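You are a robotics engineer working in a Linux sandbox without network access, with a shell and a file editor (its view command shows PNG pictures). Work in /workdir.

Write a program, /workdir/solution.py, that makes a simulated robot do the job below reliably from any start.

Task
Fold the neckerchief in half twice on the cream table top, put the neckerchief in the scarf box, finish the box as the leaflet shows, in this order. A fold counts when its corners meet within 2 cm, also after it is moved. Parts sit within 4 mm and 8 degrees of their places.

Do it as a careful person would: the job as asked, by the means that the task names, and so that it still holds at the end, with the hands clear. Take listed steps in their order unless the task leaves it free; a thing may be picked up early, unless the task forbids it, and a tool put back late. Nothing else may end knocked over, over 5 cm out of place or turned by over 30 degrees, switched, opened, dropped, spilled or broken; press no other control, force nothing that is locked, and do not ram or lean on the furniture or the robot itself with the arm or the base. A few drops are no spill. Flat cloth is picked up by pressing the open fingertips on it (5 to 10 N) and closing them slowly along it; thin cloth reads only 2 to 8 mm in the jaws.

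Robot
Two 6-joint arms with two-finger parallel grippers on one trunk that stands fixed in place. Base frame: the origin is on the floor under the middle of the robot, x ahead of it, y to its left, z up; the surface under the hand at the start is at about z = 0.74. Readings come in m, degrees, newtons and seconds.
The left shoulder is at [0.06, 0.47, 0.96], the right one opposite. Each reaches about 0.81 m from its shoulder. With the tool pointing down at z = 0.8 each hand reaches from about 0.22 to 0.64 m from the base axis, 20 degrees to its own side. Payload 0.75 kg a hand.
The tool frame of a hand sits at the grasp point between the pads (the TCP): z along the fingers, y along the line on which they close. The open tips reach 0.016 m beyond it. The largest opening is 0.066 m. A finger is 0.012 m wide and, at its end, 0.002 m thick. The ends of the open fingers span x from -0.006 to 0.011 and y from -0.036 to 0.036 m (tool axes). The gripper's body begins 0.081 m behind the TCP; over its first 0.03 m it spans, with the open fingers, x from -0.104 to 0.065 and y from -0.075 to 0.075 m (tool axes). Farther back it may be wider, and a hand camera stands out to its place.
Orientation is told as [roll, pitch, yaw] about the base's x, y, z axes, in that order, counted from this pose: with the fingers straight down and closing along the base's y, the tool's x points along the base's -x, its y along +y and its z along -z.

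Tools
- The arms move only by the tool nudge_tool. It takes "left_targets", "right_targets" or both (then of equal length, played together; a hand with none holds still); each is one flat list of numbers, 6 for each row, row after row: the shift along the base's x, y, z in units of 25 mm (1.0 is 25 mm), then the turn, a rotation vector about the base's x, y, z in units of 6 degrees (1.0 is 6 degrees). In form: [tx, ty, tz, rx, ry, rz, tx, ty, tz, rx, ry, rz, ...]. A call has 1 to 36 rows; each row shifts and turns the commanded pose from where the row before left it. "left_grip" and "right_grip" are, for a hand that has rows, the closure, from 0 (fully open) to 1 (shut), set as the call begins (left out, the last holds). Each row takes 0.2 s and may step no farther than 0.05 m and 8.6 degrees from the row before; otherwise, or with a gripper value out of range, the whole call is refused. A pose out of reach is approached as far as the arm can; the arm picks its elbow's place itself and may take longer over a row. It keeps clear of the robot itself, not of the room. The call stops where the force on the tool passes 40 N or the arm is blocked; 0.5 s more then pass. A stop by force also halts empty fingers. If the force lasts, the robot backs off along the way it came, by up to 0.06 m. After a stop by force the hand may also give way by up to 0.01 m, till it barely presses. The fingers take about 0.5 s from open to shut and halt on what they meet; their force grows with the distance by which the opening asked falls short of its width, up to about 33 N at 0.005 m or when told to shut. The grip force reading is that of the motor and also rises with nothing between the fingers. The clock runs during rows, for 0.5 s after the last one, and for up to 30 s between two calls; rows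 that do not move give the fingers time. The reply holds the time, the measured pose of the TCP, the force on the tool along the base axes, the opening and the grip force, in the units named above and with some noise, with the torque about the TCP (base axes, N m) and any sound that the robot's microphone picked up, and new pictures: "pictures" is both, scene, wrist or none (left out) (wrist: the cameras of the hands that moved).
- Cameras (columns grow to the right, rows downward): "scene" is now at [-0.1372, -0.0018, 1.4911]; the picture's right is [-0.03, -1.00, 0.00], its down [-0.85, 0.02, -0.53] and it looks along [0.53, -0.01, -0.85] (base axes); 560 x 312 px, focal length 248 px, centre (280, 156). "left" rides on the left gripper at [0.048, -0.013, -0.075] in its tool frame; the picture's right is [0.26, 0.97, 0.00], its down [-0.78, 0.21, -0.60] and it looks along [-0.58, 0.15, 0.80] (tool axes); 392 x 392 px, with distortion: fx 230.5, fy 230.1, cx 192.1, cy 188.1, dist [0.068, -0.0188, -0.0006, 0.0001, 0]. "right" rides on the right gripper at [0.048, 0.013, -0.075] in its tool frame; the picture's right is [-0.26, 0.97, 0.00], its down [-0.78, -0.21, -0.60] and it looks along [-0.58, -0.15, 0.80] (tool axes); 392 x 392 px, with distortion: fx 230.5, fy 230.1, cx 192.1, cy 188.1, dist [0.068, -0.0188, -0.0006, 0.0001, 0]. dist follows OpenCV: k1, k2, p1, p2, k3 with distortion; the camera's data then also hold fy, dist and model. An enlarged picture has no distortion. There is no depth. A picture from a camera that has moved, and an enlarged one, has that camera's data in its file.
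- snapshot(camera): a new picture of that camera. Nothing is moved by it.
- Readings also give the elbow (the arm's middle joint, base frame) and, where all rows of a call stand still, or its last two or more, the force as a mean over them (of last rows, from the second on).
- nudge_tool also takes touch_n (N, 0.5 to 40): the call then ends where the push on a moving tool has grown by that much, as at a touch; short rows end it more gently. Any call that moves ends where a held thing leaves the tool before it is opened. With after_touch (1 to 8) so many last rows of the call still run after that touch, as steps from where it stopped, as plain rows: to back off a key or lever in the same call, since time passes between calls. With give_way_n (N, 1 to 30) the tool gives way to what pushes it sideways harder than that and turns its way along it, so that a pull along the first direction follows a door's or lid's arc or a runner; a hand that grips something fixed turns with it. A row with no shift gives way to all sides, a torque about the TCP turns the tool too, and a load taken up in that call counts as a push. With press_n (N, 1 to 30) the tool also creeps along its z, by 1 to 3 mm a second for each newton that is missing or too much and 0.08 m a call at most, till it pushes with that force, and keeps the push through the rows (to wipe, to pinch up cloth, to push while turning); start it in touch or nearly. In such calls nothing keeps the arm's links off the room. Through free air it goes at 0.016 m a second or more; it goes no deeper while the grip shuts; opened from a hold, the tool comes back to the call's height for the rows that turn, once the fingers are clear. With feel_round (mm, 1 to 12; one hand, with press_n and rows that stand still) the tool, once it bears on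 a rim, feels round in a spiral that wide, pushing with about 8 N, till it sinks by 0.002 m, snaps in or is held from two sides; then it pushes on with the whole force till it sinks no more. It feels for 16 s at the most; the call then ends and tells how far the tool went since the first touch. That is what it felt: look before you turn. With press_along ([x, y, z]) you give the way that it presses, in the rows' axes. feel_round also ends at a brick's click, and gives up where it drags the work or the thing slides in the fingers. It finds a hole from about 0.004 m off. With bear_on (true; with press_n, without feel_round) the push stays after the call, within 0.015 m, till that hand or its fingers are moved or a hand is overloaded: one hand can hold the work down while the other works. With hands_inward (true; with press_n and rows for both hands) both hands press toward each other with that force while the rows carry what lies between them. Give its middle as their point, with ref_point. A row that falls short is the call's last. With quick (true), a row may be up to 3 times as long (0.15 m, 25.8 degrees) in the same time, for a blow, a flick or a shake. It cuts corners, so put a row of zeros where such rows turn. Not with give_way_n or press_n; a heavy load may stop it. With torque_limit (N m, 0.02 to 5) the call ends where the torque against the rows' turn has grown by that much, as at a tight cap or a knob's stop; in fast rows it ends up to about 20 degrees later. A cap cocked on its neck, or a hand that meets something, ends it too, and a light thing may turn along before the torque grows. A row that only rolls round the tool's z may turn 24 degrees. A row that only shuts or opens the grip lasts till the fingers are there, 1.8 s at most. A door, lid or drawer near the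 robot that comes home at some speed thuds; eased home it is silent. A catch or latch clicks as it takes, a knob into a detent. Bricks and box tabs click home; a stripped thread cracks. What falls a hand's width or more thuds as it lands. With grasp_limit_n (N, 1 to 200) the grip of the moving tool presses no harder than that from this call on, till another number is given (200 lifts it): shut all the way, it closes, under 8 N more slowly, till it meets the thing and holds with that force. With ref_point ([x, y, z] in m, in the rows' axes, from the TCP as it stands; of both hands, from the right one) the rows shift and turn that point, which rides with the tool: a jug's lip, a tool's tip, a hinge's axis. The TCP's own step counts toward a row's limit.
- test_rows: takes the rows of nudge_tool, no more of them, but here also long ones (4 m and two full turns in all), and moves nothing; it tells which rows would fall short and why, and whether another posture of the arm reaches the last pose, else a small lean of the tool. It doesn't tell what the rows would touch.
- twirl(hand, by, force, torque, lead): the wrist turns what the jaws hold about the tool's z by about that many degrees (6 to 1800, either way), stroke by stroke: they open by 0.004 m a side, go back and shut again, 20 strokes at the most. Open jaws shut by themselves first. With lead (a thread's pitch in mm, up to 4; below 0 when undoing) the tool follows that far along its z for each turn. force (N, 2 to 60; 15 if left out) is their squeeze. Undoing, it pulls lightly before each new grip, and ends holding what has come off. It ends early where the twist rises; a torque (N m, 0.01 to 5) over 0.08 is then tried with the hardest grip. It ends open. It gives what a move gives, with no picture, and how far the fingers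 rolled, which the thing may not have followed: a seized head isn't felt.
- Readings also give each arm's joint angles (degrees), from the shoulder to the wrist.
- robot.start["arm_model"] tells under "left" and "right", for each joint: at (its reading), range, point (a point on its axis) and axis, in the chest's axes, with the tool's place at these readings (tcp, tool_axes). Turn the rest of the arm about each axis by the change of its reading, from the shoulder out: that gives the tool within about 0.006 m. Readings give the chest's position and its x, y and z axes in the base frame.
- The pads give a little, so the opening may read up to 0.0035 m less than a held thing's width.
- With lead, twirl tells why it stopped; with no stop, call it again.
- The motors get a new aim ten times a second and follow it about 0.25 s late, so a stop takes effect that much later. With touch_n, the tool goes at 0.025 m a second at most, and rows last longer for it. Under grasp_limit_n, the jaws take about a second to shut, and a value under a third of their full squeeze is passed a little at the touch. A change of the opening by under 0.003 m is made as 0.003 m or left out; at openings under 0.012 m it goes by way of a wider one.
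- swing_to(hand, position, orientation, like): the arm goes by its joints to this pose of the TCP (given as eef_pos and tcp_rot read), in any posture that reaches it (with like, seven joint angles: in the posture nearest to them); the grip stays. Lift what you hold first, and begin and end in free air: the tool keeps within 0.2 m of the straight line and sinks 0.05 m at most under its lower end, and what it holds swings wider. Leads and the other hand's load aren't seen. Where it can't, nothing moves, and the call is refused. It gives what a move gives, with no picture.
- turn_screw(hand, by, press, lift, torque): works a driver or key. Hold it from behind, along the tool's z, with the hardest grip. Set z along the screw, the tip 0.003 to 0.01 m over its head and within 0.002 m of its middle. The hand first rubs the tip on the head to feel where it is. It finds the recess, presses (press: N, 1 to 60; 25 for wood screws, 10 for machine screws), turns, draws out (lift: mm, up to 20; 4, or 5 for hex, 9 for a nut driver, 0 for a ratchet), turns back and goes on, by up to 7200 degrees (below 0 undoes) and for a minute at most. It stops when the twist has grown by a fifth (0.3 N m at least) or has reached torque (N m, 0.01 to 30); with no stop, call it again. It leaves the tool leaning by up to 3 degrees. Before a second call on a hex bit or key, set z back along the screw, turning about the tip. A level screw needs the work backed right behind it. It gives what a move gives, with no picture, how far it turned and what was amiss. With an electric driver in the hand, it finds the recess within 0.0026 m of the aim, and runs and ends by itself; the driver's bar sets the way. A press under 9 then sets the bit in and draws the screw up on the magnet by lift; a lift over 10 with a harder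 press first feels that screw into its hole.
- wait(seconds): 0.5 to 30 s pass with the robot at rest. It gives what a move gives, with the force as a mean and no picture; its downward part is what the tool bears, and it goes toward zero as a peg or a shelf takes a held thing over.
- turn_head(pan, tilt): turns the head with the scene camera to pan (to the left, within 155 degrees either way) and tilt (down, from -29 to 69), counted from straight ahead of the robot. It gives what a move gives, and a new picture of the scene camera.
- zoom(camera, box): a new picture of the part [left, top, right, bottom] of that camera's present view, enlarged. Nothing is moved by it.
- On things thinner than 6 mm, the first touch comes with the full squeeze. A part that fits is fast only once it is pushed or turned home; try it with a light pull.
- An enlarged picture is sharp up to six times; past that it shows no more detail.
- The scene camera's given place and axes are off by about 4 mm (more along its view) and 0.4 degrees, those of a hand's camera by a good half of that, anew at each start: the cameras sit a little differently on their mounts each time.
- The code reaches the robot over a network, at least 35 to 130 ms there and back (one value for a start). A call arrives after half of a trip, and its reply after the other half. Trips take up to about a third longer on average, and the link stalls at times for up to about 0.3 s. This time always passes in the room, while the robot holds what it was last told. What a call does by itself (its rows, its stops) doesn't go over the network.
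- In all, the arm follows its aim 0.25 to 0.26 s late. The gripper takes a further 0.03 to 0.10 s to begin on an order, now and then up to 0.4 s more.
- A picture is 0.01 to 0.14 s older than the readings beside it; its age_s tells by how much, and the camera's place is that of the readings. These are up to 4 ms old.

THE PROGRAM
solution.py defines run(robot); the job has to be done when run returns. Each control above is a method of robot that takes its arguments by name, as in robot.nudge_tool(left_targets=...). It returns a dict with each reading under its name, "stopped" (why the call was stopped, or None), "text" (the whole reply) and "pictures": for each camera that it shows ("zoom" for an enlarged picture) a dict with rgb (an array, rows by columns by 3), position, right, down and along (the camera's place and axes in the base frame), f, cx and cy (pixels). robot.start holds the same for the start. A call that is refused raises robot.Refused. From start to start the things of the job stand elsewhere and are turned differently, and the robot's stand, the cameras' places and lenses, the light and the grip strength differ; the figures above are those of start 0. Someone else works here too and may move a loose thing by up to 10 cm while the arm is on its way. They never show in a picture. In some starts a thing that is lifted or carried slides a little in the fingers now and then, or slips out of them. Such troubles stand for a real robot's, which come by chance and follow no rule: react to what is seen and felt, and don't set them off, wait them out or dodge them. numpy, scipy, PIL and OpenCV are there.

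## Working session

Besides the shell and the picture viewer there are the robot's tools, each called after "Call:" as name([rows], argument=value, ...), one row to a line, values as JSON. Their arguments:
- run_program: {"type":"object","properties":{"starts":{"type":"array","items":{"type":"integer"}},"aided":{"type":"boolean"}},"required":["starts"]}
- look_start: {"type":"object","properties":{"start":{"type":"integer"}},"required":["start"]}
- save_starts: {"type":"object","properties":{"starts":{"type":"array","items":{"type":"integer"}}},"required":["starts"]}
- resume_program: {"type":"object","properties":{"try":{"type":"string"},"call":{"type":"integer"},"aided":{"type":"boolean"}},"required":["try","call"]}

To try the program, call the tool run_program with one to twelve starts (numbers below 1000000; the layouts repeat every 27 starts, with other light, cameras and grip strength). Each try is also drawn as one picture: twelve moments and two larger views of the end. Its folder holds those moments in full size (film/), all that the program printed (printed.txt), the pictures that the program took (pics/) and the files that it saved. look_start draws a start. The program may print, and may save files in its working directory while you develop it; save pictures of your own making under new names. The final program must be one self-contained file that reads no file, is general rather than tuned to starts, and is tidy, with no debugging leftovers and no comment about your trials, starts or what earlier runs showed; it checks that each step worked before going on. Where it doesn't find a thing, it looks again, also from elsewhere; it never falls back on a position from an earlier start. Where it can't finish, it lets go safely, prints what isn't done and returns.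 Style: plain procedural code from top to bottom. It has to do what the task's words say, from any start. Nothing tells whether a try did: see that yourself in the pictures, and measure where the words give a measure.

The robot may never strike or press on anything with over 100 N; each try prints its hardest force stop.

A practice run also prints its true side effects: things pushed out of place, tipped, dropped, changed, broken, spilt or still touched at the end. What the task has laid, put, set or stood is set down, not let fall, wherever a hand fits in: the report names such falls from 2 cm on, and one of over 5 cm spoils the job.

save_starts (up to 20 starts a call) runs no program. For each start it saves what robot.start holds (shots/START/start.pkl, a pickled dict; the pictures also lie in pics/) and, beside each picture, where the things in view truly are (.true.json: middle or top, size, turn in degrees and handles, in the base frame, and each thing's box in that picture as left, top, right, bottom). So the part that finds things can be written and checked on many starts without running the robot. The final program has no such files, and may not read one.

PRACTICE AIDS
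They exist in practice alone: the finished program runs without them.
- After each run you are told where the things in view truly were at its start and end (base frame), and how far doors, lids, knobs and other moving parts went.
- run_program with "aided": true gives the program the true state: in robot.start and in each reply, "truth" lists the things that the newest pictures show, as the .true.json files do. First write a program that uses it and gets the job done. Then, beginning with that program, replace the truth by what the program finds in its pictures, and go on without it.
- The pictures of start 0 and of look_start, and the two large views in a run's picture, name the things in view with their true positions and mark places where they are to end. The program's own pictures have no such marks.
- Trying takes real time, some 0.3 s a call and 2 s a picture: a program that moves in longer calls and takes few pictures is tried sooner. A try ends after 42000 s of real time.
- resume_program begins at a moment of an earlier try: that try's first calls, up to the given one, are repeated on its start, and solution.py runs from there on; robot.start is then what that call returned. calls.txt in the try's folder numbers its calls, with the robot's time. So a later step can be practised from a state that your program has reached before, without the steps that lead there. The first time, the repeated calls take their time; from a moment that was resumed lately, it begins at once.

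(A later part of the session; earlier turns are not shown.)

```bash
cd /workdir && cat dev/p7_cloth.py dev/p7b_fold.py
```

```text
# ---------------------------------------------------------------- holding the cloth

CLOTH_SQUEEZE = 7
PINCH_SPAN = 0.045
CORNER_HOLD = np.array([0.031, 0.015])      # along the edge on which the jaws close, and in from it


def holds_cloth(*hands):
    return all(opening(hand) > 0.0012 for hand in hands)


def pinch_choice(hand, xy, way, wish=None):
    """(cost, yaw, lean) of the easiest pinch at xy that closes along `way`; the cost is infinite if there is none."""
    best = (np.inf, 0.0, 0.0)
    out = outward(hand, xy)
    for yaw in (out + wrap(bearing(way) + side - out) for side in (90, -90)):
        ahead = 1 if abs(yaw - out) < 90 else -1
        for lean in np.array([0, 6, 12, -8, 18, 24, -16, 30, 36]) * ahead:
            T = tool_pose(above(xy, 0.0), yaw, lean)
            if clearance(gripper_points(T, PINCH_SPAN), np.array([PLATE])) > 0.012 and reaches(hand, T, shifted(T, UP * 0.08)):
                best = min(best, (abs(lean) / 15 + abs(yaw - (out if wish is None else wish)) / 90, yaw, lean))
                break
    return best


def hover(spots, aside=0.0):
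    """Brings the open hands over their spots (xy, yaw, lean), each from its own side, and has their cameras look."""
    goals = {hand: tool_pose(above(xy, 0.075), yaw, lean) for hand, (xy, yaw, lean) in spots.items()}
    if aside:
        swing({hand: shifted(T, [0, aside * SIDE[hand], 0.03]) for hand, T in goals.items()})
    swing(goals, grips={hand: JAWS for hand in spots}, rest=2, pictures="wrist")


def close_look(hand, plan, xy):
    """Where the hand's picture shows the bit of cloth that the plan has at xy; None if it is no longer there."""
    view = hand_view(hand)
    close = cloth_plan(view, xy - 0.12, xy + 0.12)
    points = xy + patch((-0.09, 0.09), (-0.09, 0.09))
    points = points[np.linalg.norm(points - xy, axis=1) < 0.09]
    shift = np.zeros(2)
    for blur in (0.005, 0.002):
        due = plan_at(plan, points, blur)[0]

        def misses(shift):
            ink, seen = plan_at(close, points + shift, blur)
            return (ink - seen * due) / max(np.linalg.norm(seen * due), 1e-3)
        shift = least_squares(lambda shift: np.r_[misses(shift), 10 * shift], shift, x_scale=1e-3, max_nfev=12).x
    note("close look", hand, shift * 1000, "%.2f" % (misses(shift) ** 2).sum())
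    dump("close_" + hand, (view, plan["view"], xy))
    return xy + shift if (misses(shift) ** 2).sum() < 0.6 and np.linalg.norm(shift) < 0.012 else None


def come_down(goals, span):
    """Lowers the hands to their goals in steps that never go back up, so that the joints' friction keeps its way."""
    for attempt in range(3):
        glide({hand: [shifted(T, UP * 0.04)] for hand, T in goals.items()}, step=0.02, grips=span if isinstance(span, dict) else dict.fromkeys(goals, span))
        for room in (0.029, 0.021, 0.015, 0.01, 0.006, 0.003):
            glide({hand: [shifted(T, UP * min(room, pose(hand)[2, 3] - T[2, 3] - 0.0015))] for hand, T in goals.items()}, step=0.015)
        note("down", [(pose(hand) - T)[:3, 3] * 1000 for hand, T in goals.items()])
        if all(abs((pose(hand) - T)[:2, 3] @ T[:2, 1]) < 0.002 for hand, T in goals.items()):
            break


def press_on(spots, high=0.0, span=PINCH_SPAN, force=7):
    """Presses the open fingertips evenly on the cloth at each spot (xy, yaw, lean)."""
    come_down({hand: tool_pose(above(xy, 0.002 + high), yaw, lean) for hand, (xy, yaw, lean) in spots.items()}, span)
    still(spots, 8, press_n=force, press_along=[0, 0, -1])
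    level = {hand: np.r_[0, 0, 0, np.cross(UP, pose(hand)[:3, 1]) * pose(hand)[2, 1]] for hand in spots}
    nudge({hand: [row] + [np.zeros(6)] * 3 for hand, row in level.items()}, press_n=force, press_along=[0, 0, -1])
    note("pressed", [(tips(hand) - above(spots[hand][0], 0)) * 1000 for hand in spots])
    peek("pressed", spots)
    for hand, (_, yaw, _) in spots.items():
        W[hand]["yaw"] = yaw


def slide(hand, way, length, force=4):
    """Slides the fingertips along the table, pressing on it, till they have really gone this far."""
    start = tips(hand)[:2]
    for _ in range(8):
        left = length - (tips(hand)[:2] - start) @ way
        if left < 0.002:
            return True
        count = int(np.ceil(min(left, 0.016) / 0.002))
        nudge({hand: [np.r_[way * 0.002, 0, 0, 0, 0]] * count}, press_n=force, press_along=[0, 0, -1])
        note("slide", (tips(hand) - above(start, 0)) * 1000, W["reply"][hand + "_ft_force"])
    return False


def gather(hands, force=7):
    """Shuts the pressing fingers slowly."""
    still(hands, 10, {hand: 0 for hand in hands}, press_n=force, press_along=[0, 0, -1], grasp_limit_n=CLOTH_SQUEEZE)
    for squeeze in (CLOTH_SQUEEZE + 2, CLOTH_SQUEEZE + 5):
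        stuck = [hand for hand in hands if opening(hand) > 0.0055]
        if stuck:
            note("stuck", [opening(hand) for hand in hands])
            still(stuck, 5, {hand: 0 for hand in stuck}, press_n=force, grasp_limit_n=squeeze)
    note("pinched", [(hand, opening(hand)) for hand in hands])
    peek("pinched", hands)


def pinch(spots, high=0.0, span=PINCH_SPAN, force=7):
    """Pinches the cloth at each spot (xy, yaw, lean) and lifts a little; tells whether the hands have it."""
    press_on(spots, high, span, force)
    gather(list(spots), force)
    lift(spots, 0.04)
    note("lifted", [opening(hand) for hand in spots])
    return holds_cloth(*spots)


def leaning_poses(hand, points, sideways):
    """Tool poses for (x, y, height, yaw) of the fingertips, leaning outward or sideways as far as the reach asks for."""
    def toward(xy):
        return -90 * SIDE[hand] if sideways else outward(hand, xy)
    leans = [0]
    for *xy, height, yaw in points:
        out = outward(hand, xy)             # the motors' aim lies above and beyond the sagging hand
        poses = ((lean, tool_pose(above(xy, height), yaw, lean, toward(xy))) for lean in range(max(leans[-1] - 8, 0), 110, 4))
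        leans.append(next((lean for lean, T in poses if reaches(hand, T, shifted(T, np.r_[0.012 * heading(out), 0.025]), margin=5)), None))
        if leans[-1] is None:
            raise Trouble(f"the {hand} arm cannot carry the cloth to {np.round([*xy, height], 2)}")
    leans, steps = np.array(leans[1:]), np.arange(len(points))
    leans = (leans - 6 * abs(steps[:, None] - steps)).max(1)
    leans = np.convolve(np.pad(leans, 1, "edge"), [0.25, 0.5, 0.25], "valid")
    return [tool_pose(above(xy, height), yaw, lean, toward(xy)) for (*xy, height, yaw), lean in zip(points, leans)]


def haul(paths, pace=0.03, sideways=False, **options):
    """Takes the fingertips through (x, y, height, yaw); tells whether the cloth is still in them."""
    points = {hand: [np.r_[tips(hand) - UP * W["table"], W[hand]["yaw"]]] for hand in paths}
    for goals in zip(*paths.values()):
        count = int(max(max(dist(points[hand][-1][:3], goal[:3]) / pace, abs(points[hand][-1][3] - goal[3]) / 6)
                        for hand, goal in zip(paths, goals))) + 1
        for hand, goal in zip(paths, goals):
            points[hand] += list(np.linspace(points[hand][-1], goal, count + 1)[1:])
    for hand, way in points.items():        # the wrist does not roll all the way round
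        for point in way[1:]:
            point[3] = np.clip(point[3], outward(hand, point) - 160, outward(hand, point) + 160)
    glide({hand: leaning_poses(hand, way[1:], sideways) for hand, way in points.items()}, step=max(pace, 0.046), **options)
    for hand, way in points.items():
        W[hand]["yaw"] = way[-1][3]
    return holds_cloth(*paths)


def haul_both(path, half, yaws, line="cloth middle", **options):
    """Takes both hands, `half` to either side of the cloth's middle line, through (x, height)."""
    return haul({hand: [(x, W[line] + SIDE[hand] * half, height, yaws[hand]) for x, height in path] for hand in HANDS},
                **options)


def let_go(*hands):
    """Lowers what the hands hold of the cloth, opens them and lifts them off."""
    high = [hand for hand in hands if holds_cloth(hand) and opening(hand) < 0.02 and tips(hand)[2] > W["table"] + 0.05]
    if high:
        haul({hand: [(*tips(hand)[:2], 0.04 + BOX_HIGH * (clearance([above(tips(hand), 0)], blocks_but("cloth")) < 0.04),
                      W[hand]["yaw"])] for hand in high})
    still(hands, 3, {hand: 0.035 for hand in hands})
    glide({hand: [shifted(pose(hand), -0.07 * pose(hand)[:3, 2])] for hand in hands}, step=0.015)


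# ---------------------------------------------------------------- spreading the cloth

def flipped(sheet):
    return sheet[[0, 2, 1]]


def corner_grip(hand, plan, sheet):
    """The pinch (xy, yaw, lean) at a flat corner, along whichever edge suits the hand better, and the sheet along that edge."""
    choices = []
    for way in (sheet, flipped(sheet)):
        cost, yaw, lean = pinch_choice(hand, on_sheet(way, CORNER_HOLD), way[1])
        choices.append((cost + 4 * (print_misses(plan, way, patch((0.006, 0.065), (0.006, 0.03)), 0.002) ** 2).sum(), yaw, lean, way))
    cost, yaw, lean, way = min(choices, key=lambda choice: choice[0])
    return (on_sheet(way, CORNER_HOLD), yaw, lean) if cost < np.inf else None, way


def edge_grips(hand, plan, way):
    """Pinches (xy, yaw, lean) that the hand can make on the cloth's edge, farthest in this way first."""
    spots = [(xy, *pinch_choice(hand, xy, along)) for xy, along in edge_spots(plan, way)]
    return [(xy, yaw, lean) for xy, cost, yaw, lean in spots if cost < 2.8]


def take_tip(hand, way):
    """Pinches the corner that trails the hanging cloth in this way. Gives where it lay, or None."""
    for attempt in range(3):
        park(hand)
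        plan = see_cloth()
        outline = plan["low"] + cloth_outline(plan)[0] * plan["cell"]
        last = (outline @ way).max()
        corners = [sheet for sheet, _ in find_corners(plan, 0.42) if sheet[0] @ way > last - 0.04]
        spot, sheet = corner_grip(hand, plan, corners[0]) if corners and attempt == 0 else (None, None)
        if spot is not None:
            hover({hand: spot})
            xy = close_look(hand, plan, spot[0])
            spot = spot if xy is None else (xy, *spot[1:])
        else:
            spots = [spot for spot in edge_grips(hand, plan, way) if spot[0] @ way > last - 0.08]
            if not spots:
                return None
            spot = spots[attempt // 2 % len(spots)]
            hover({hand: spot})
        dump("tip", (plan["view"], corners, spot))
        note("tip", hand, len(corners), spot)
        if pinch({hand: spot}):
            return spot[0]
    return None


def hang_by_two_corners(attempt):
    """From any heap: gets a corner into each hand, two that are neighbours. Gives the hands' yaws, or None.

    Hung from a point of its edge, the cloth ends in a corner; hung from that point and that corner, in the next one.
    """
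    y = cloth_middle()
    spots = edge_grips("left", see_cloth(), heading(125))
    if not spots:
        return None
    hover({"left": spots[attempt % len(spots)]})
    if not pinch({"left": spots[attempt % len(spots)]}, 0.005):
        return None
    end = np.array([0.62, y + 0.25])
    if not haul({"left": [(*tips("left")[:2], 0.3, W["left"]["yaw"]), (0.27, -0.06, 0.55, -66)]}, rest=4):
        return None
    if not haul({"left": [(0.3, -0.035, 0.53, -60), (*end, 0.08, -25)]}, rest=1):
        return None
    way = unit([0.27, -0.06] - end)
    tip = take_tip("right", way)
    if tip is None:
        return None
    mark("PC")
    half = 0.47 * (dist(end, tip) + 0.02)
    yaws = {"left": -45, "right": W["right"]["yaw"] + 90 - bearing(-way)}
    if not haul_both([(0.42, 0.2), (0.24, 0.42)], half, yaws, rest=4) or not haul_both([(0.28, 0.35), (0.58, 0.08)], half, yaws):
        return None
    let_go("left")
    if take_tip("left", heading(180)) is None or not holds_cloth("right"):
        return None
    return {"left": W["left"]["yaw"] - 45, "right": yaws["right"]}


def lay_away(yaws):
    """Lets the cloth hang from two corners and lays it out away from the robot."""
    haul_both([(0.4, 0.2), (0.2, 0.43)], 0.15, yaws, rest=4)
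    mark("hang1")
    haul_both([(0.21, 0.39), (0.29, 0.35), (0.63, 0.035)], 0.15, yaws, rest=1)


# ---------------------------------------------------------------- folding

MIDDLE_HOLD = np.array([CLOTH / 2, 0.014])
MIDDLE_PATCHES = [patch((CLOTH / 2 - half, CLOTH / 2 + half), (0.006, depth)) for half, depth in ((0.06, 0.15), (0.09, 0.18), (0.045, 0.21))]


def ahead():
    """How much farther off than usual the table begins."""
    return max(W["near"] - 0.222, 0.0)


def edge_middle(plan, edge):
    """The sheet at the middle of an edge, set along it by the dots and by the stripe's length from the corners."""
    sheet, stripe = edge[3, 0], 0.0172
    middle = on_sheet(sheet, (CLOTH / 2, stripe))
    fits = [fit_print(plan, sheet, uv) for uv in MIDDLE_PATCHES]
    shifts = [0.0] + [(on_sheet(fit, (CLOTH / 2, stripe)) - middle) @ sheet[1] for fit, miss in fits if miss < 0.15]
    for first, way in ((0, 1), (6, -1)):
        if all((i, 0) in edge for i in range(first, 3, way)):
            points = [on_sheet(edge[i, 0], (NODES[i] - way * (NODES[0] - stripe) * (i == first), stripe)) for i in range(first, 3 + way, way)]
            shifts.append(way * (CLOTH / 2 - stripe - sum(map(dist, points, points[1:]))))
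    note("middle", np.array(shifts) * 1000)
    return np.vstack([sheet[0] + np.median(shifts) * sheet[1], sheet[1:]])


def pinch_pair(plan, spots):
    """Both hands pinch their spots (xy, yaw, lean), after a close look."""
    hover(spots)
    seen = {hand: close_look(hand, plan, spot[0]) for hand, spot in spots.items()}
    return all(xy is not None for xy in seen.values()) and pinch({hand: (seen[hand], *spots[hand][1:]) for hand in spots})


def middle_spots(plan, edges):
    """Pinches (xy, yaw, lean) for both hands at the middles of two opposite edges; None if there are none."""
    choices = []
    for pair in zip(edges, edges[2:] + edges[:2]):
        if all((3, 0) in edge for edge in pair) and pair[0][3, 0][2] @ heading(-90) > 0.6:
            sheets = {hand: edge_middle(plan, edge) for hand, edge in zip(HANDS, pair)}
            spots, total = {}, 0
            for hand, sheet in sheets.items():
                xy = on_sheet(sheet, MIDDLE_HOLD) + OFFSET[hand] * sheet[1] * np.sign(sheet[1][0])
                cost, yaw, lean = pinch_choice(hand, xy, sheet[1], bearing(sheet[2]))
                spots[hand], total = (xy, yaw, lean), total + cost
            choices.append((total, spots))
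    cost, spots = min(choices, key=lambda choice: choice[0], default=(np.inf, None))
    return spots if cost < 4 else None


def bar_poses(grips, x, y, height, line, rolls, toes=(0, 0)):
    """The hands' poses at the ends of a fold that runs from the right hand to the left one in the direction `line`.

    grips: each hand's distance from the fold's middle and its yaw from `line`.
    rolls: the hands' turns about the fold; toes: their leans toward its middle.
    """
    poses = {}
    for hand, roll, toe in zip(HANDS, np.broadcast_to(rolls, 2), toes):
        half, yaw = grips[hand]
        point = above(np.array([x, y]) + SIDE[hand] * half * heading(line), height)
        R = turn(np.append(-np.radians(roll) * heading(line), 0)) @ tool_pose(point, line + yaw, -SIDE[hand] * toe, line)[:3, :3]
        poses[hand] = frame(point - TIP * R[:, 2], R)
    return poses


def carry_bar(grips, path, step=0.03, **options):
    """Takes the fold through (x, y, height, line, rolls, toes); tells whether it has got there and is still held."""
    poses = [bar_poses(grips, *point) for point in path]
    glide({hand: [both[hand] for both in poses] for hand in HANDS}, step, **options)
    note("bar", [((pose(hand) - poses[-1][hand])[:3, 3] * 1000).round() for hand in HANDS], [opening(hand) for hand in HANDS])
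    return holds_cloth(*HANDS) and all(gap(pose(hand), poses[-1][hand])[0] < 0.04 for hand in HANDS)


def lay_bar(grips, path, tag):
    """Lets the cloth hang still at the path's first point, then lays it down briskly, so that its hems do not tuck under."""
    if not carry_bar(grips, path[:1], rest=8):
        return False
    oc("hang" + tag)
    mark("hang" + tag)
    return carry_bar(grips, path[1:], 0.125, quick=True, rest=1)


def leave_fold(*hands):
    still(hands, 3, dict.fromkeys(hands, 0.02))
    glide({hand: [shifted(pose(hand), -0.03 * pose(hand)[:3, 2]), shifted(pose(hand), -0.05 * pose(hand)[:3, 2] + 0.04 * UP)]
           for hand in hands}, step=0.012)


FIRST_LAY = [(0.59, 0.185, 95), (0.51, 0.165, 100), (0.435, 0.13, 95), (0.393, 0.09, 78), (0.373, 0.055, 60), (0.361, 0.03, 46),
             (0.355, 0.016, 36)]


def first_fold(plan, spots):
    """Lifts the cloth by the middles of two edges, so that it hangs double, and lays it down toward the robot."""
    if not pinch_pair(plan, spots):
        return False
    left, right = (spots[hand][0] for hand in HANDS)
    middle, line = (left + right) / 2, wrap(bearing(left - right) - 90) + 90
    grips = {hand: (0.182, 180 * round((yaw - line) / 180)) for hand, (_, yaw, _) in spots.items()}
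    out, y = ahead(), W["fold line"]
    lay = [(x + out, y, height, 90, roll, (-5, -5)) for x, height, roll in FIRST_LAY]
    if not carry_bar(grips, [(*middle, 0.12, line, 0), (*middle, 0.24, line, 10), (0.48 + out, y, 0.25, 90, 24), (0.55 + out, y, 0.24, 90, 70), lay[0]]):
        return False
    if not lay_bar(grips, lay, "A"):
        return False
    carry_bar(grips, [(0.32 + out, y, 0.014, 90, 18), (0.262 + out, y, 0.014, 90, 0)], 0.015)
    meet("laidA")
    leave_fold(*HANDS)
    return True


def cloth_ends(plan, start, way):
    """How far the cloth goes on from a point in this way."""
    filled = cloth_outline(plan)[1].astype(np.float32)
    steps = np.arange(0, 0.25, 0.001)
    inside = map_coordinates(filled, ((start + steps[:, None] * unit(way) - plan["low"]) / plan["cell"]).T, order=1)
    return float(steps[np.argmax(np.r_[inside[:-1], 0] < 0.5)])


def edge_step(plan, xy, way):
    """How far from xy, in this way, the upper layer ends (told by its stripe), the lowest one, and the fingers begin."""
    steps = np.arange(-0.035, 0.03, 0.0005)
    points = xy + steps[:, None, None] * way + np.linspace(-0.03, 0.03, 61)[:, None] * [-way[1], way[0]]
    ink, red, dark = (map_coordinates(plan[part].astype(np.float32), np.moveaxis((points - plan["low"]) / plan["cell"], -1, 0), order=1)
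                      for part in ("ink", "red", "dark"))
    white = np.clip(ink[:, 18:-18].mean(1) - 0.3, 0, 1) * (abs(steps + 0.0172) < 0.009)
    last = steps[red[:, 18:-18].mean(1) > 0.5].max(initial=steps[0])
    dark = cv2.connectedComponents((dark > 0.3).astype(np.uint8))[1]
    dark = (dark > 0) & np.isin(dark, dark[-20:])
    fingers = [steps[side.any(1)].min(initial=steps[-1]) for side in np.array_split(dark, 2, 1)]
    return float(white @ steps / max(white.sum(), 1e-6)) + 0.0172, float(last), float(np.mean(fingers))


def pinch_step(plan, xy, out):
    """The right hand pinches both layers at their open edge. On two free layers it would take only the upper one.

    So the leaning tips stand on the strip by which the lower layer juts out, and its ridge lifts the upper one into the pads.
    """
    yaw, aim = bearing(out), 0.009
    lean = next((lean for lean in (30, 34, 38) if reaches("right", tool_pose(above(xy + out * 0.02, 0.0), yaw, lean))), 42)
    hover({"right": (xy, yaw, lean)})
    xy = close_look("right", plan, xy)
    for _ in range(4 * (xy is not None)):
        press_on({"right": (xy + out * aim, yaw, lean)}, 0.005)
        view = hand_view("right")
        top, low, fingers = edge_step(cloth_plan(view, xy - 0.06, xy + 0.06, cell=0.001), xy, out)
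        miss = fingers - min((top + low) / 2 - 0.001, top + 0.003)
        dump("step", (view, xy, out))
        note("step", np.array([top, low, fingers, miss]) * 1000)
        if abs(miss) < 0.0018:
            gather(["right"])
            return holds_cloth("right")
        aim -= np.clip(miss, -0.008, 0.008)
    return False


def second_lay(y):
    """The way of a fold that runs away from the robot at y: it is turned aslant, where both hands can roll back, and laid."""
    *end, line = (np.interp(y, (-0.075, -0.045, 0.047), values)
                  for values in ((0.39, 0.387, 0.355), (-0.08, -0.045, 0.025), (123, 130, 137)))
    return [(*(end + way * heading(line - 90)), height, line, rolls, toes) for way, height, rolls, toes in OPT["layB"]]


def second_fold(plan, rim, spine, out):
    """Lifts the doubled cloth by the middles of its open edge and of its fold, and lays it down again."""
    if not pinch_step(plan, rim, out):
        return False
    yaw, aside = bearing(out), 41 + 250 * rim[1]
    grips = {"left": (0.0, 180), "right": (0.0, 180)}
    glide({"right": [bar_poses(grips, *tips("right")[:2], 0.016, yaw + 180, aside, (0, 8))["right"]]}, step=0.01, rest=1)
    xy = spine + out * 0.011
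    lean = next((lean for lean in (0, 4) if reaches("left", tool_pose(above(xy, 0.0), yaw, lean))), 8)
    hover({"left": (xy, yaw, lean)}, 0.1)
    seen = close_look("left", plan, xy)
    press_on({"left": (xy if seen is None else seen, yaw, lean)}, 0.002)
    length = dist(tips("left")[:2], tips("right")[:2])
    gather(["left"])
    note("length", length)
    mark("heldB")
    if not holds_cloth(*HANDS):
        return False
    grips = dict.fromkeys(HANDS, (length / 2, 180))
    middle, lay = (tips("left") + tips("right"))[:2] / 2, second_lay(W["fold line"])
    if not carry_bar(grips, [(*middle, 0.06, yaw + 180, (0, aside), (lean, 8)), (*(middle + [0.005, 0.01]), 0.13, 180, (-5, aside + 10), (4, 8)),
                             (*(middle + [0.02, 0.025]), 0.22, 170, (0, aside + 20), (5, 10)),
                             (*lay[1][:2], 0.23, lay[0][3] + 5, (40, 68), (10, 15)), (*lay[0][:2], 0.22, *lay[0][3:]), lay[0]]):
        return False
    if not lay_bar(grips, lay, "B"):
        return False
    meet("laidB")
    mark("laidB")
    leave_fold("left")
    return True


def draw_into_box(line):
    """The right hand, which still holds a corner of the square, draws it over the box's wall and round into the compartment.

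    The square trails straight behind its corner; the last stretch, across the box, turns it in line with the walls.
    """
    box = flat_frame(W["box"])
    path = []
    for *xy, height, turned, roll in OPT["draw"]:
        xy, turned = apply(box, [*xy, 0])[:2], W["box"][2] + turned
        path.append(bar_poses({"left": (0, 0), "right": (0, 180)}, *xy, height, turned, roll, (0, 10))["right"])
    for T in path:
        glide({"right": [T]}, step=0.015)
        meet("drawn")
        SHOTS.append(look_at([above(tips("right")[:2] + [0.04, 0.1], 0)], 0.18))
    held = holds_cloth("right")
    still(["right"], 3, {"right": 0.02})
    lift(["right"], 0.08)
    return held
```

```bash
cd /workdir && cat dev/p2_calib.py dev/p3_see.py
```

```text
# ---------------------------------------------------------------- box and lid, and calibration on them

def block(length, width, low, high):
    return np.array([[x * length / 2, y * width / 2, z] for z in (low, high)
                     for x, y in ((1, 1), (-1, 1), (-1, -1), (1, -1))])


BOX_HIGH, LID_HIGH = 0.040, 0.022
SHAPES = {"box": block(0.308, 0.248, 0.0, BOX_HIGH), "lid": block(0.318, 0.258, 0.0, LID_HIGH)}


def find_carton(name, view):
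    """The rough place (x, y, yaw of the long side) of the box or the lid, or None."""
    half, cell, low = SHAPES[name][0, :2], 0.005, np.array([0.0, -1.0])
    rgb, seen = plan_of(view, low, (0.95, 1.0), SHAPES[name][-1, 2], cell)
    dark = navy(view, rgb) if name == "lid" else np.clip(-colour(view, rgb, 0.5)[2] - 0.2, 0, 1)
    dark = np.where(seen, dark, 0.3).astype(np.float32)
    grid = np.stack(np.mgrid[-48:49, -48:49], -1) * cell
    best = (0.45, None)
    for yaw in range(-90, 90, 3):
        out = (abs(grid @ np.array([heading(yaw), heading(yaw + 90)]).T) - half).max(-1)
        around = (out > 0.012) & (out < 0.025) if name == "lid" else (out > 0.02) & (out < 0.03)
        parts = ([(out < -0.003, 1.0), (around, -1.0)] if name == "lid" else
                 [((out > -0.008) & (out < 0.002), 1.0), (out < -0.03, -1.0), (around, -0.3)])
        pattern = sum(weight * part / part.sum() for part, weight in parts).astype(np.float32)
        score = cv2.filter2D(dark, -1, pattern)
        at = np.unravel_index(score.argmax(), score.shape)
        if score[at] > best[0]:
            best = score[at], np.r_[low + np.array(at) * cell, yaw]
    return best[1]


def outline_edges(view, corners, reach, T=None):
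    """Points where the picture steps from navy to light, sought within `reach` pixels of a block's outline.

    Each row: the edge's two corners, the share of the way between them, the pixel and the outward normal.
    """
    T = view["T"] if T is None else T
    if "edges" not in view:
        red, blue, _ = colour(view)
        view["edges"] = blue - red, view["rgb"] @ np.array([0.6, 0.4, 0.0]) / W[view["camera"]]["tint"][1]
    blueness, lightness = view["edges"]
    local = (corners - T[:3, 3]) @ T[:3, :3]
    hull = ConvexHull(local[:, :2] / np.maximum(local[:, 2:], 1e-3), qhull_options="QJ").vertices
    share, along = np.linspace(0.04, 0.96, 24)[:, None], np.arange(-reach - 3, reach + 3.01, 0.5)
    found = []
    for a, b in zip(hull, np.roll(hull, -1)):
        if dist(corners[a], corners[b]) < 0.1:
            continue
        points = corners[a] * (1 - share) + corners[b] * share
        pixels = project(view, points, T)
        tangent = project(view, points + 1e-3 * (corners[b] - corners[a]), T) - pixels
        normal = tangent[:, ::-1] * [1, -1] / np.maximum(np.linalg.norm(tangent, axis=1, keepdims=True), 1e-9)
        lines = pixels[:, None] + normal[:, None] * along[:, None]
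        blue, light, inside = sample(blueness, lines), sample(lightness, lines), in_picture(view, lines)
        fits = (light[:, :-12] < 0.6 * light[:, 12:]) & (abs(blue[:, 12:]) < 0.25) & (light[:, 12:] > 0.4)
        if view["camera"] != "scene":       # the black fingers are no carton
            fits &= blue[:, :-12] > 0.3
        rise = (light[:, 7:-5] - light[:, 5:-7]) * (fits & inside[:, :-12] & inside[:, 12:])
        for i in np.flatnonzero(rise.max(1) > 0.06):
            j = rise[i].argmax() + 6
            profile = light[i, j - 5:j + 6]
            profile = np.clip((profile - profile[0]) / max(profile[-1] - profile[0], 0.05), -0.3, 1.3)
            edge = along[j + 5] - (profile[1:] + profile[:-1]).sum() / 4
            found.append([a, b, share[i, 0], *(pixels[i] + normal[i] * edge), *normal[i]])
    return np.array(found).reshape(-1, 7)


def edge_misses(view, corners, edges, T=None):
    points = corners[edges[:, 0].astype(int)] * (1 - edges[:, 2:3]) + corners[edges[:, 1].astype(int)] * edges[:, 2:3]
    return ((project(view, points, T) - edges[:, 3:5]) * edges[:, 5:]).sum(1)


def carton_corners(name, place, table=None):
    return apply(flat_frame(place, 0.0 if table is None else table - W["table"]), SHAPES[name])


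def locate_carton(name):
    """The exact place of the box or the lid on the table, from the head camera; None if it isn't seen."""
    place = find_carton(name, look())
    if place is None:
        return None, None
    view = look_at(carton_corners(name, place), 0.04)
    for reach in (25, 12, 5, 3):
        edges = outline_edges(view, carton_corners(name, place), reach)
        if len(edges) < 30:
            return None, None
        place = least_squares(lambda p: edge_misses(view, carton_corners(name, p), edges), place,
                              loss="soft_l1", f_scale=reach / 8, x_scale=[1e-3, 1e-3, 0.3]).x
    return place, view


def nudged(T, x):
    return T @ frame(x[3:], turn(x[:3]))


def match_outline(view, corners):
    """Edge points of a block in a hand's picture whose camera place is only roughly known."""
    x, spread = np.zeros(6), np.array([0.05] * 3 + [0.01] * 3)
    for reach in (35, 25, 15, 8, 4, 3):
        edges = outline_edges(view, corners, reach, nudged(view["T"], x))
        if len(edges) < 20:
            return None
        x = least_squares(lambda x: np.r_[edge_misses(view, corners, edges, nudged(view["T"], x)),
                                          x / spread * reach / 8], x, loss="soft_l1", f_scale=reach / 10).x
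    return edges if np.median(abs(edge_misses(view, corners, edges, nudged(view["T"], x)))) < 0.4 else None


def aimed_pose(hand, target, yaw, lean, distance):
    """A pose whose camera, from that distance, has the target in the part of its picture that the fingers leave free."""
    R = tool_pose(np.zeros(3), yaw, lean)[:3, :3]
    sight = R @ unit([-0.35, 0.09 * SIDE[hand], 0.98])
    return frame(target - distance * sight - R @ [0.048, -0.013 * SIDE[hand], -0.075], R)


def survey_poses(hand, target):
    """Eight unlike postures from which the hand's camera sees the target."""
    poses = []
    for yaw, lean in ((-100, 15), (-70, -15), (-35, 15), (0, -10), (20, 20), (45, -20), (75, 25), (100, -10)):
        for distance, less in ((0.36, 0), (0.32, 0), (0.36, 10), (0.32, 10), (0.36, -10), (0.3, 20), (0.3, -20)):
            T = aimed_pose(hand, target, yaw * SIDE[hand], lean - less, distance)
            x, y, z = T[:3, 3]
            if 0.16 < x < 0.55 and y * SIDE[hand] > 0.1 and z > W["table"] + 0.16 and reaches(hand, T):
                poses.append(T)
                break
    return poses


def adjust(views):
    """Fits the joint offsets, the cameras' mounts, the table's height and both cartons' places to the views."""
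    arm = [0.015, 0.01, 0.015, 0.04, 0.04, 0.06] + [0.004] * 3 + [0.002] * 3 + [0.002, 0.002, 1e-6] + [0.005] * 3
    spread = np.r_[arm * 2, [0.007] * 3 + [0.005] * 3, [0.02, 0.02, 3.0] * 2, 0.005]
    start = np.r_[np.zeros(42), W["box"], W["lid"], W["table"]]

    def unpack(z):
        x = start + z * spread
        errors = {"scene": {"mount": nudged(np.eye(4), x[36:42])}}
        for hand, part in zip(HANDS, (x[:18], x[18:36])):
            errors[hand] = {"offsets": part[:6], "mount": nudged(np.eye(4), part[6:12]),
                            "base": nudged(frame(shoulder(hand)), part[12:]) @ frame(-shoulder(hand))}
        return errors, {"box": x[42:45], "lid": x[45:48]}, x[48]

    def misses(z):
        errors, places, table = unpack(z)
        corners = {name: carton_corners(name, place, table) for name, place in places.items()}
        return np.concatenate([edge_misses(view, corners[name], edges, camera_frame(view, errors[view["camera"]]))
                               for view, name, edges in views] + [0.6 * z])

    z = np.zeros(len(start))
    for reach in (4, 3, None):
        z = least_squares(misses, z, loss="soft_l1", f_scale=0.5, max_nfev=15).x
        errors, places, table = unpack(z)
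        if reach:
            views = [(view, name, outline_edges(view, carton_corners(name, places[name], table), reach,
                                                camera_frame(view, errors[view["camera"]])))
                     for view, name in {(id(view), name): (view, name) for view, _, _ in views for name in places}.values()]
    for camera, found in errors.items():
        W[camera].update(found)
    W.update(places, table=table)
    return float(np.median(abs(misses(z)))), sum(len(edges) for _, _, edges in views)


def lay_out():
    """Notes where the table begins, and the y on which the cloth is spread: between box and lid, ahead of the robot."""
    W["middle"] = W["box"][1] + 0.385
    free = carton_corners("box", W["box"])[:, 1].max() + 0.23, carton_corners("lid", W["lid"])[:, 1].min() - 0.23
    W["cloth middle"] = float(np.clip(0.0, *free) if free[0] < free[1] else np.mean(free))
    W["fold line"] = float(max(np.clip(free[1], -0.075, -0.045), free[0] - 0.025))
    W["cloth high"] = 0.05
    view = look()
    red, blue, light = colour(view, plan_of(view, (0.2, W["middle"] - 0.2), (0.3, W["middle"] + 0.3), 0.0, 0.004)[0])
    cream = ((np.hypot(red, blue) < 0.12) & (light > -0.4)).mean(1) > 0.3
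    W["near"] = 0.2 + 0.004 * int(np.flatnonzero(np.r_[True, ~cream[:-5]]).max())


def calibrate():
    """Looks at the box and the lid with all three cameras, and from that finds how the readings are off."""
    target = {"left": "lid", "right": "box"}
    for attempt in range(4):
        park(*HANDS)
        head = W["robot"].turn_head(pan=(0, 0, 6, -6)[attempt], tilt=(44, 48, 50, 50)[attempt])
        learn_tint(view_of(head["pictures"]["scene"], "scene"))
        views = []
        for name in SHAPES:
            place, view = locate_carton(name)
            if place is not None:
                W[name] = place
                views.append((view, name, outline_edges(view, carton_corners(name, place), 6)))
        if len(views) < 2:
            continue
        tours = {hand: survey_poses(hand, above(W[target[hand]], 0.02)) for hand in HANDS}
        seen = {hand: 0 for hand in HANDS}
        for k in range(max(map(len, tours.values()))):
            goals = {hand: tour[k] for hand, tour in tours.items() if k < len(tour)}
            swing(goals, rest=3, pictures="wrist", grips={hand: JAWS for hand in goals})
            for hand in goals:
                view, name = hand_view(hand), target[hand]
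                if k == 0:
                    learn_tint(view)
                edges = match_outline(view, carton_corners(name, W[name]))
                if edges is not None:
                    views.append((view, name, edges))
                    seen[hand] += 1
        park(*HANDS)
        again = {name: locate_carton(name)[0] for name in SHAPES}
        if any(place is None or dist(place[:2], W[name][:2]) > 0.002 for name, place in again.items()):
            continue
        if min(seen.values()) < 5:
            continue
        miss, count = adjust(views)
        note("calibrated", seen, miss, count)
        if miss < 0.4 and count > 500:
            lay_out()
            return
    raise Trouble("the box and the lid were not seen clearly")


# ---------------------------------------------------------------- finding the gifts

# In the leaflet's order: the body's size, its redness and blueness, the hues (directions in the plane of these
# two) that it shows in light and shade, and its pocket's place across the box.
GIFTS = {
    "scent bottle": ((0.0385, 0.0205, 0.024), (0.36, 0.19), (-5, 48), 0.0905),
    "cedar block": ((0.0265, 0.0265, 0.031), (0.44, -0.27), (-52, -15), 0.0428),
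    "ring case": ((0.0295, 0.0295, 0.030), (-0.50, -0.14), (160, 245), -0.0010),
    "guest soap": ((0.036, 0.026, 0.028), (0.15, 0.50), (45, 95), -0.0490),
    "lip balm": ((0.023, 0.023, 0.029), (0.17, -1.10), (-92, -66), -0.0945),
}
ROUNDING = 0.002                            # radius of the gifts' edges
COMPASS = np.array([heading(angle) for angle in range(0, 360, 10)])


def gift_mask(view, name):
    """The pixels that have the gift's colour."""
    if "colour" not in view:
        view["colour"] = colour(view, blur=0.6)
    red, blue, _ = view["colour"]
    _, own, (first, last), _ = GIFTS[name]
    share = np.hypot(red, blue) / np.linalg.norm(own)
    mask = ((np.degrees(np.arctan2(blue, red)) - first) % 360 < last - first) & (share > 0.4) & (share < 1.8)
    if name == "scent bottle":              # red cloth next to white looks pink
        mask &= cv2.dilate((red > 0.72).astype(np.uint8), np.ones((5, 5))) == 0
    return cv2.morphologyEx(mask.astype(np.uint8), cv2.MORPH_OPEN, cv2.getStructuringElement(cv2.MORPH_CROSS, (3, 3)))


def pixel_size(view, point):
    return dist(view["T"][:3, 3], point) / view["f"][0]


def gift_patches(view, name):
    """Patches of the gift's colour and of about its size, likeliest first: (score, xy, pixels)."""
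    size, own = GIFTS[name][:2]
    mask = gift_mask(view, name)
    band = (0.014 if name == "guest soap" else 0.005) / pixel_size(view, on_level(view, view["centre"], 0.02))
    count, labels = cv2.connectedComponents(cv2.dilate(mask, np.ones((int(np.clip(band, 3, 45)),) * 2)))
    patches = []
    for label in range(1, count):
        rows, columns = np.nonzero((labels == label) & (mask > 0))
        if len(rows) < 12:
            continue
        pixels = np.c_[columns, rows] + 0.5
        xy = on_level(view, pixels.mean(0), size[2] / 2)[:2]
        whole = project(view, apply(flat_frame([*xy, 20]), block(*size[:2], 0, size[2])))
        areas = [cv2.contourArea(cv2.convexHull(p.astype(np.float32))) for p in (pixels, whole)]
        off = dist([np.median(part[rows, columns]) for part in view["colour"][:2]], own)
        if 0.2 < areas[0] / areas[1] < 1.5 and len(rows) > 0.4 * areas[0] and off < 0.25:
            patches.append((abs(np.log(areas[0] / areas[1] / 0.85)) + 5 * off, xy, pixels))
    return sorted(patches, key=lambda patch: patch[0])


def spread_of(view, points, rounding=0.0):
    """How far the picture of these points reaches in each direction, in pixels."""
    return (project(view, points) @ COMPASS.T).max(0) + rounding / pixel_size(view, points.mean(0))


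def gift_misses(view, size, T, pixels):
    """By how much a gift's outline in the picture passes that of its model at the frame T."""
    core = block(size[0] - 2 * ROUNDING, size[1] - 2 * ROUNDING, ROUNDING, size[2] - ROUNDING)
    seen = (pixels @ COMPASS.T).max(0) + 0.5
    return (seen - spread_of(view, apply(T, core), ROUNDING)) * pixel_size(view, T[:3, 3])


def lenient(misses):
    """Misses in millimetres, weighted so that a hidden part of an outline counts for little."""
    mm = misses * 1000
    return np.where(mm > 0, np.sqrt(2 * (np.hypot(1, mm) - 1)), -0.7 * np.sqrt(np.log1p((mm / 0.7) ** 2)))


def fit_gift(view, size, xy, pixels, height=0.0):
    """The place (x, y, yaw of the long side) that explains a patch best, and how badly it does."""
    fits = [least_squares(lambda p: lenient(gift_misses(view, size, flat_frame(p, height), pixels)), [*xy, yaw],
                          x_scale=[1e-3, 1e-3, 3.0], max_nfev=20)
            for yaw in range(0, 90 if size[0] == size[1] else 180, 30)]
    best = min(fits, key=lambda fit: fit.cost)
    return best.x, float(np.sqrt(np.mean(best.fun ** 2)))


def table_middle():
    """The y of the middle of the free part of the table, between the box and the lid."""
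    return W["middle"]


def survey():
    """With the hands out of the way: notes where the box, the lid, the cloth and the gifts are."""
    park(*HANDS)
    look()
    for name in ("lid", "box"):
        place = find_carton(name, W["overview"])
        if place is not None and dist(place[:2], W[name][:2]) > 0.012 and (name == "lid" or dist(W["lid"][:2], W["box"][:2]) > 0.25):
            place = locate_carton(name)[0]
            W[name] = W[name] if place is None else place
    y = table_middle()
    found, cloth = {}, []
    for side in (1, -1):
        view = look_at([above((x, y + side * across), 0.0) for x in (0.22, 0.8) for across in (-0.03, 0.68)])
        for name in GIFTS:
            for score, xy, _ in gift_patches(view, name):
                if 0.17 < xy[0] < 0.85 and abs(xy[1] - y) < 0.72:
                    on_lid = dist(xy, W["lid"][:2]) < 0.2 and clearance([above(xy, 0.0)], carton_blocks("lid")) < 0.01
                    found.setdefault(name, []).append((score + 2 * on_lid + 8 * max(xy[0] - 0.78, 0), tuple(xy)))
        rgb, seen = plan_of(view, (0.2, y - 0.7), (0.8, y + 0.7), 0.01, 0.005)
        cloth.append(seen & cloth_red(view, rgb))
    W["gifts"] = {name: np.array(min(places)[1]) for name, places in found.items() if min(places)[0] < 2.9}
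    cover = cv2.resize((cloth[0] | cloth[1]).astype(np.float32), None, fx=0.25, fy=0.25, interpolation=cv2.INTER_AREA)
    W["cloth"] = np.argwhere(cover > 0.2) * 0.02 + [0.208, y - 0.692]


def cloth_red(view, rgb=None):
    red, blue, _ = colour(view, rgb, 0.6)
    return (red > 0.58) & (blue > -0.08)


def gift_in(view, name, near, within, height=0.0):
    """The place of the gift as this picture shows it within some distance of `near`, or None."""
    fits = [fit_gift(view, GIFTS[name][0], xy, pixels, height) for _, xy, pixels in gift_patches(view, name)[:3]
            if dist(xy, near[:2]) < within + height]
    place, miss = min(fits, key=lambda fit: fit[1], default=(None, 9))
    note("gift_in", name, view["camera"], place, "%.2f" % miss)
    return place if miss < 1.3 else None
```

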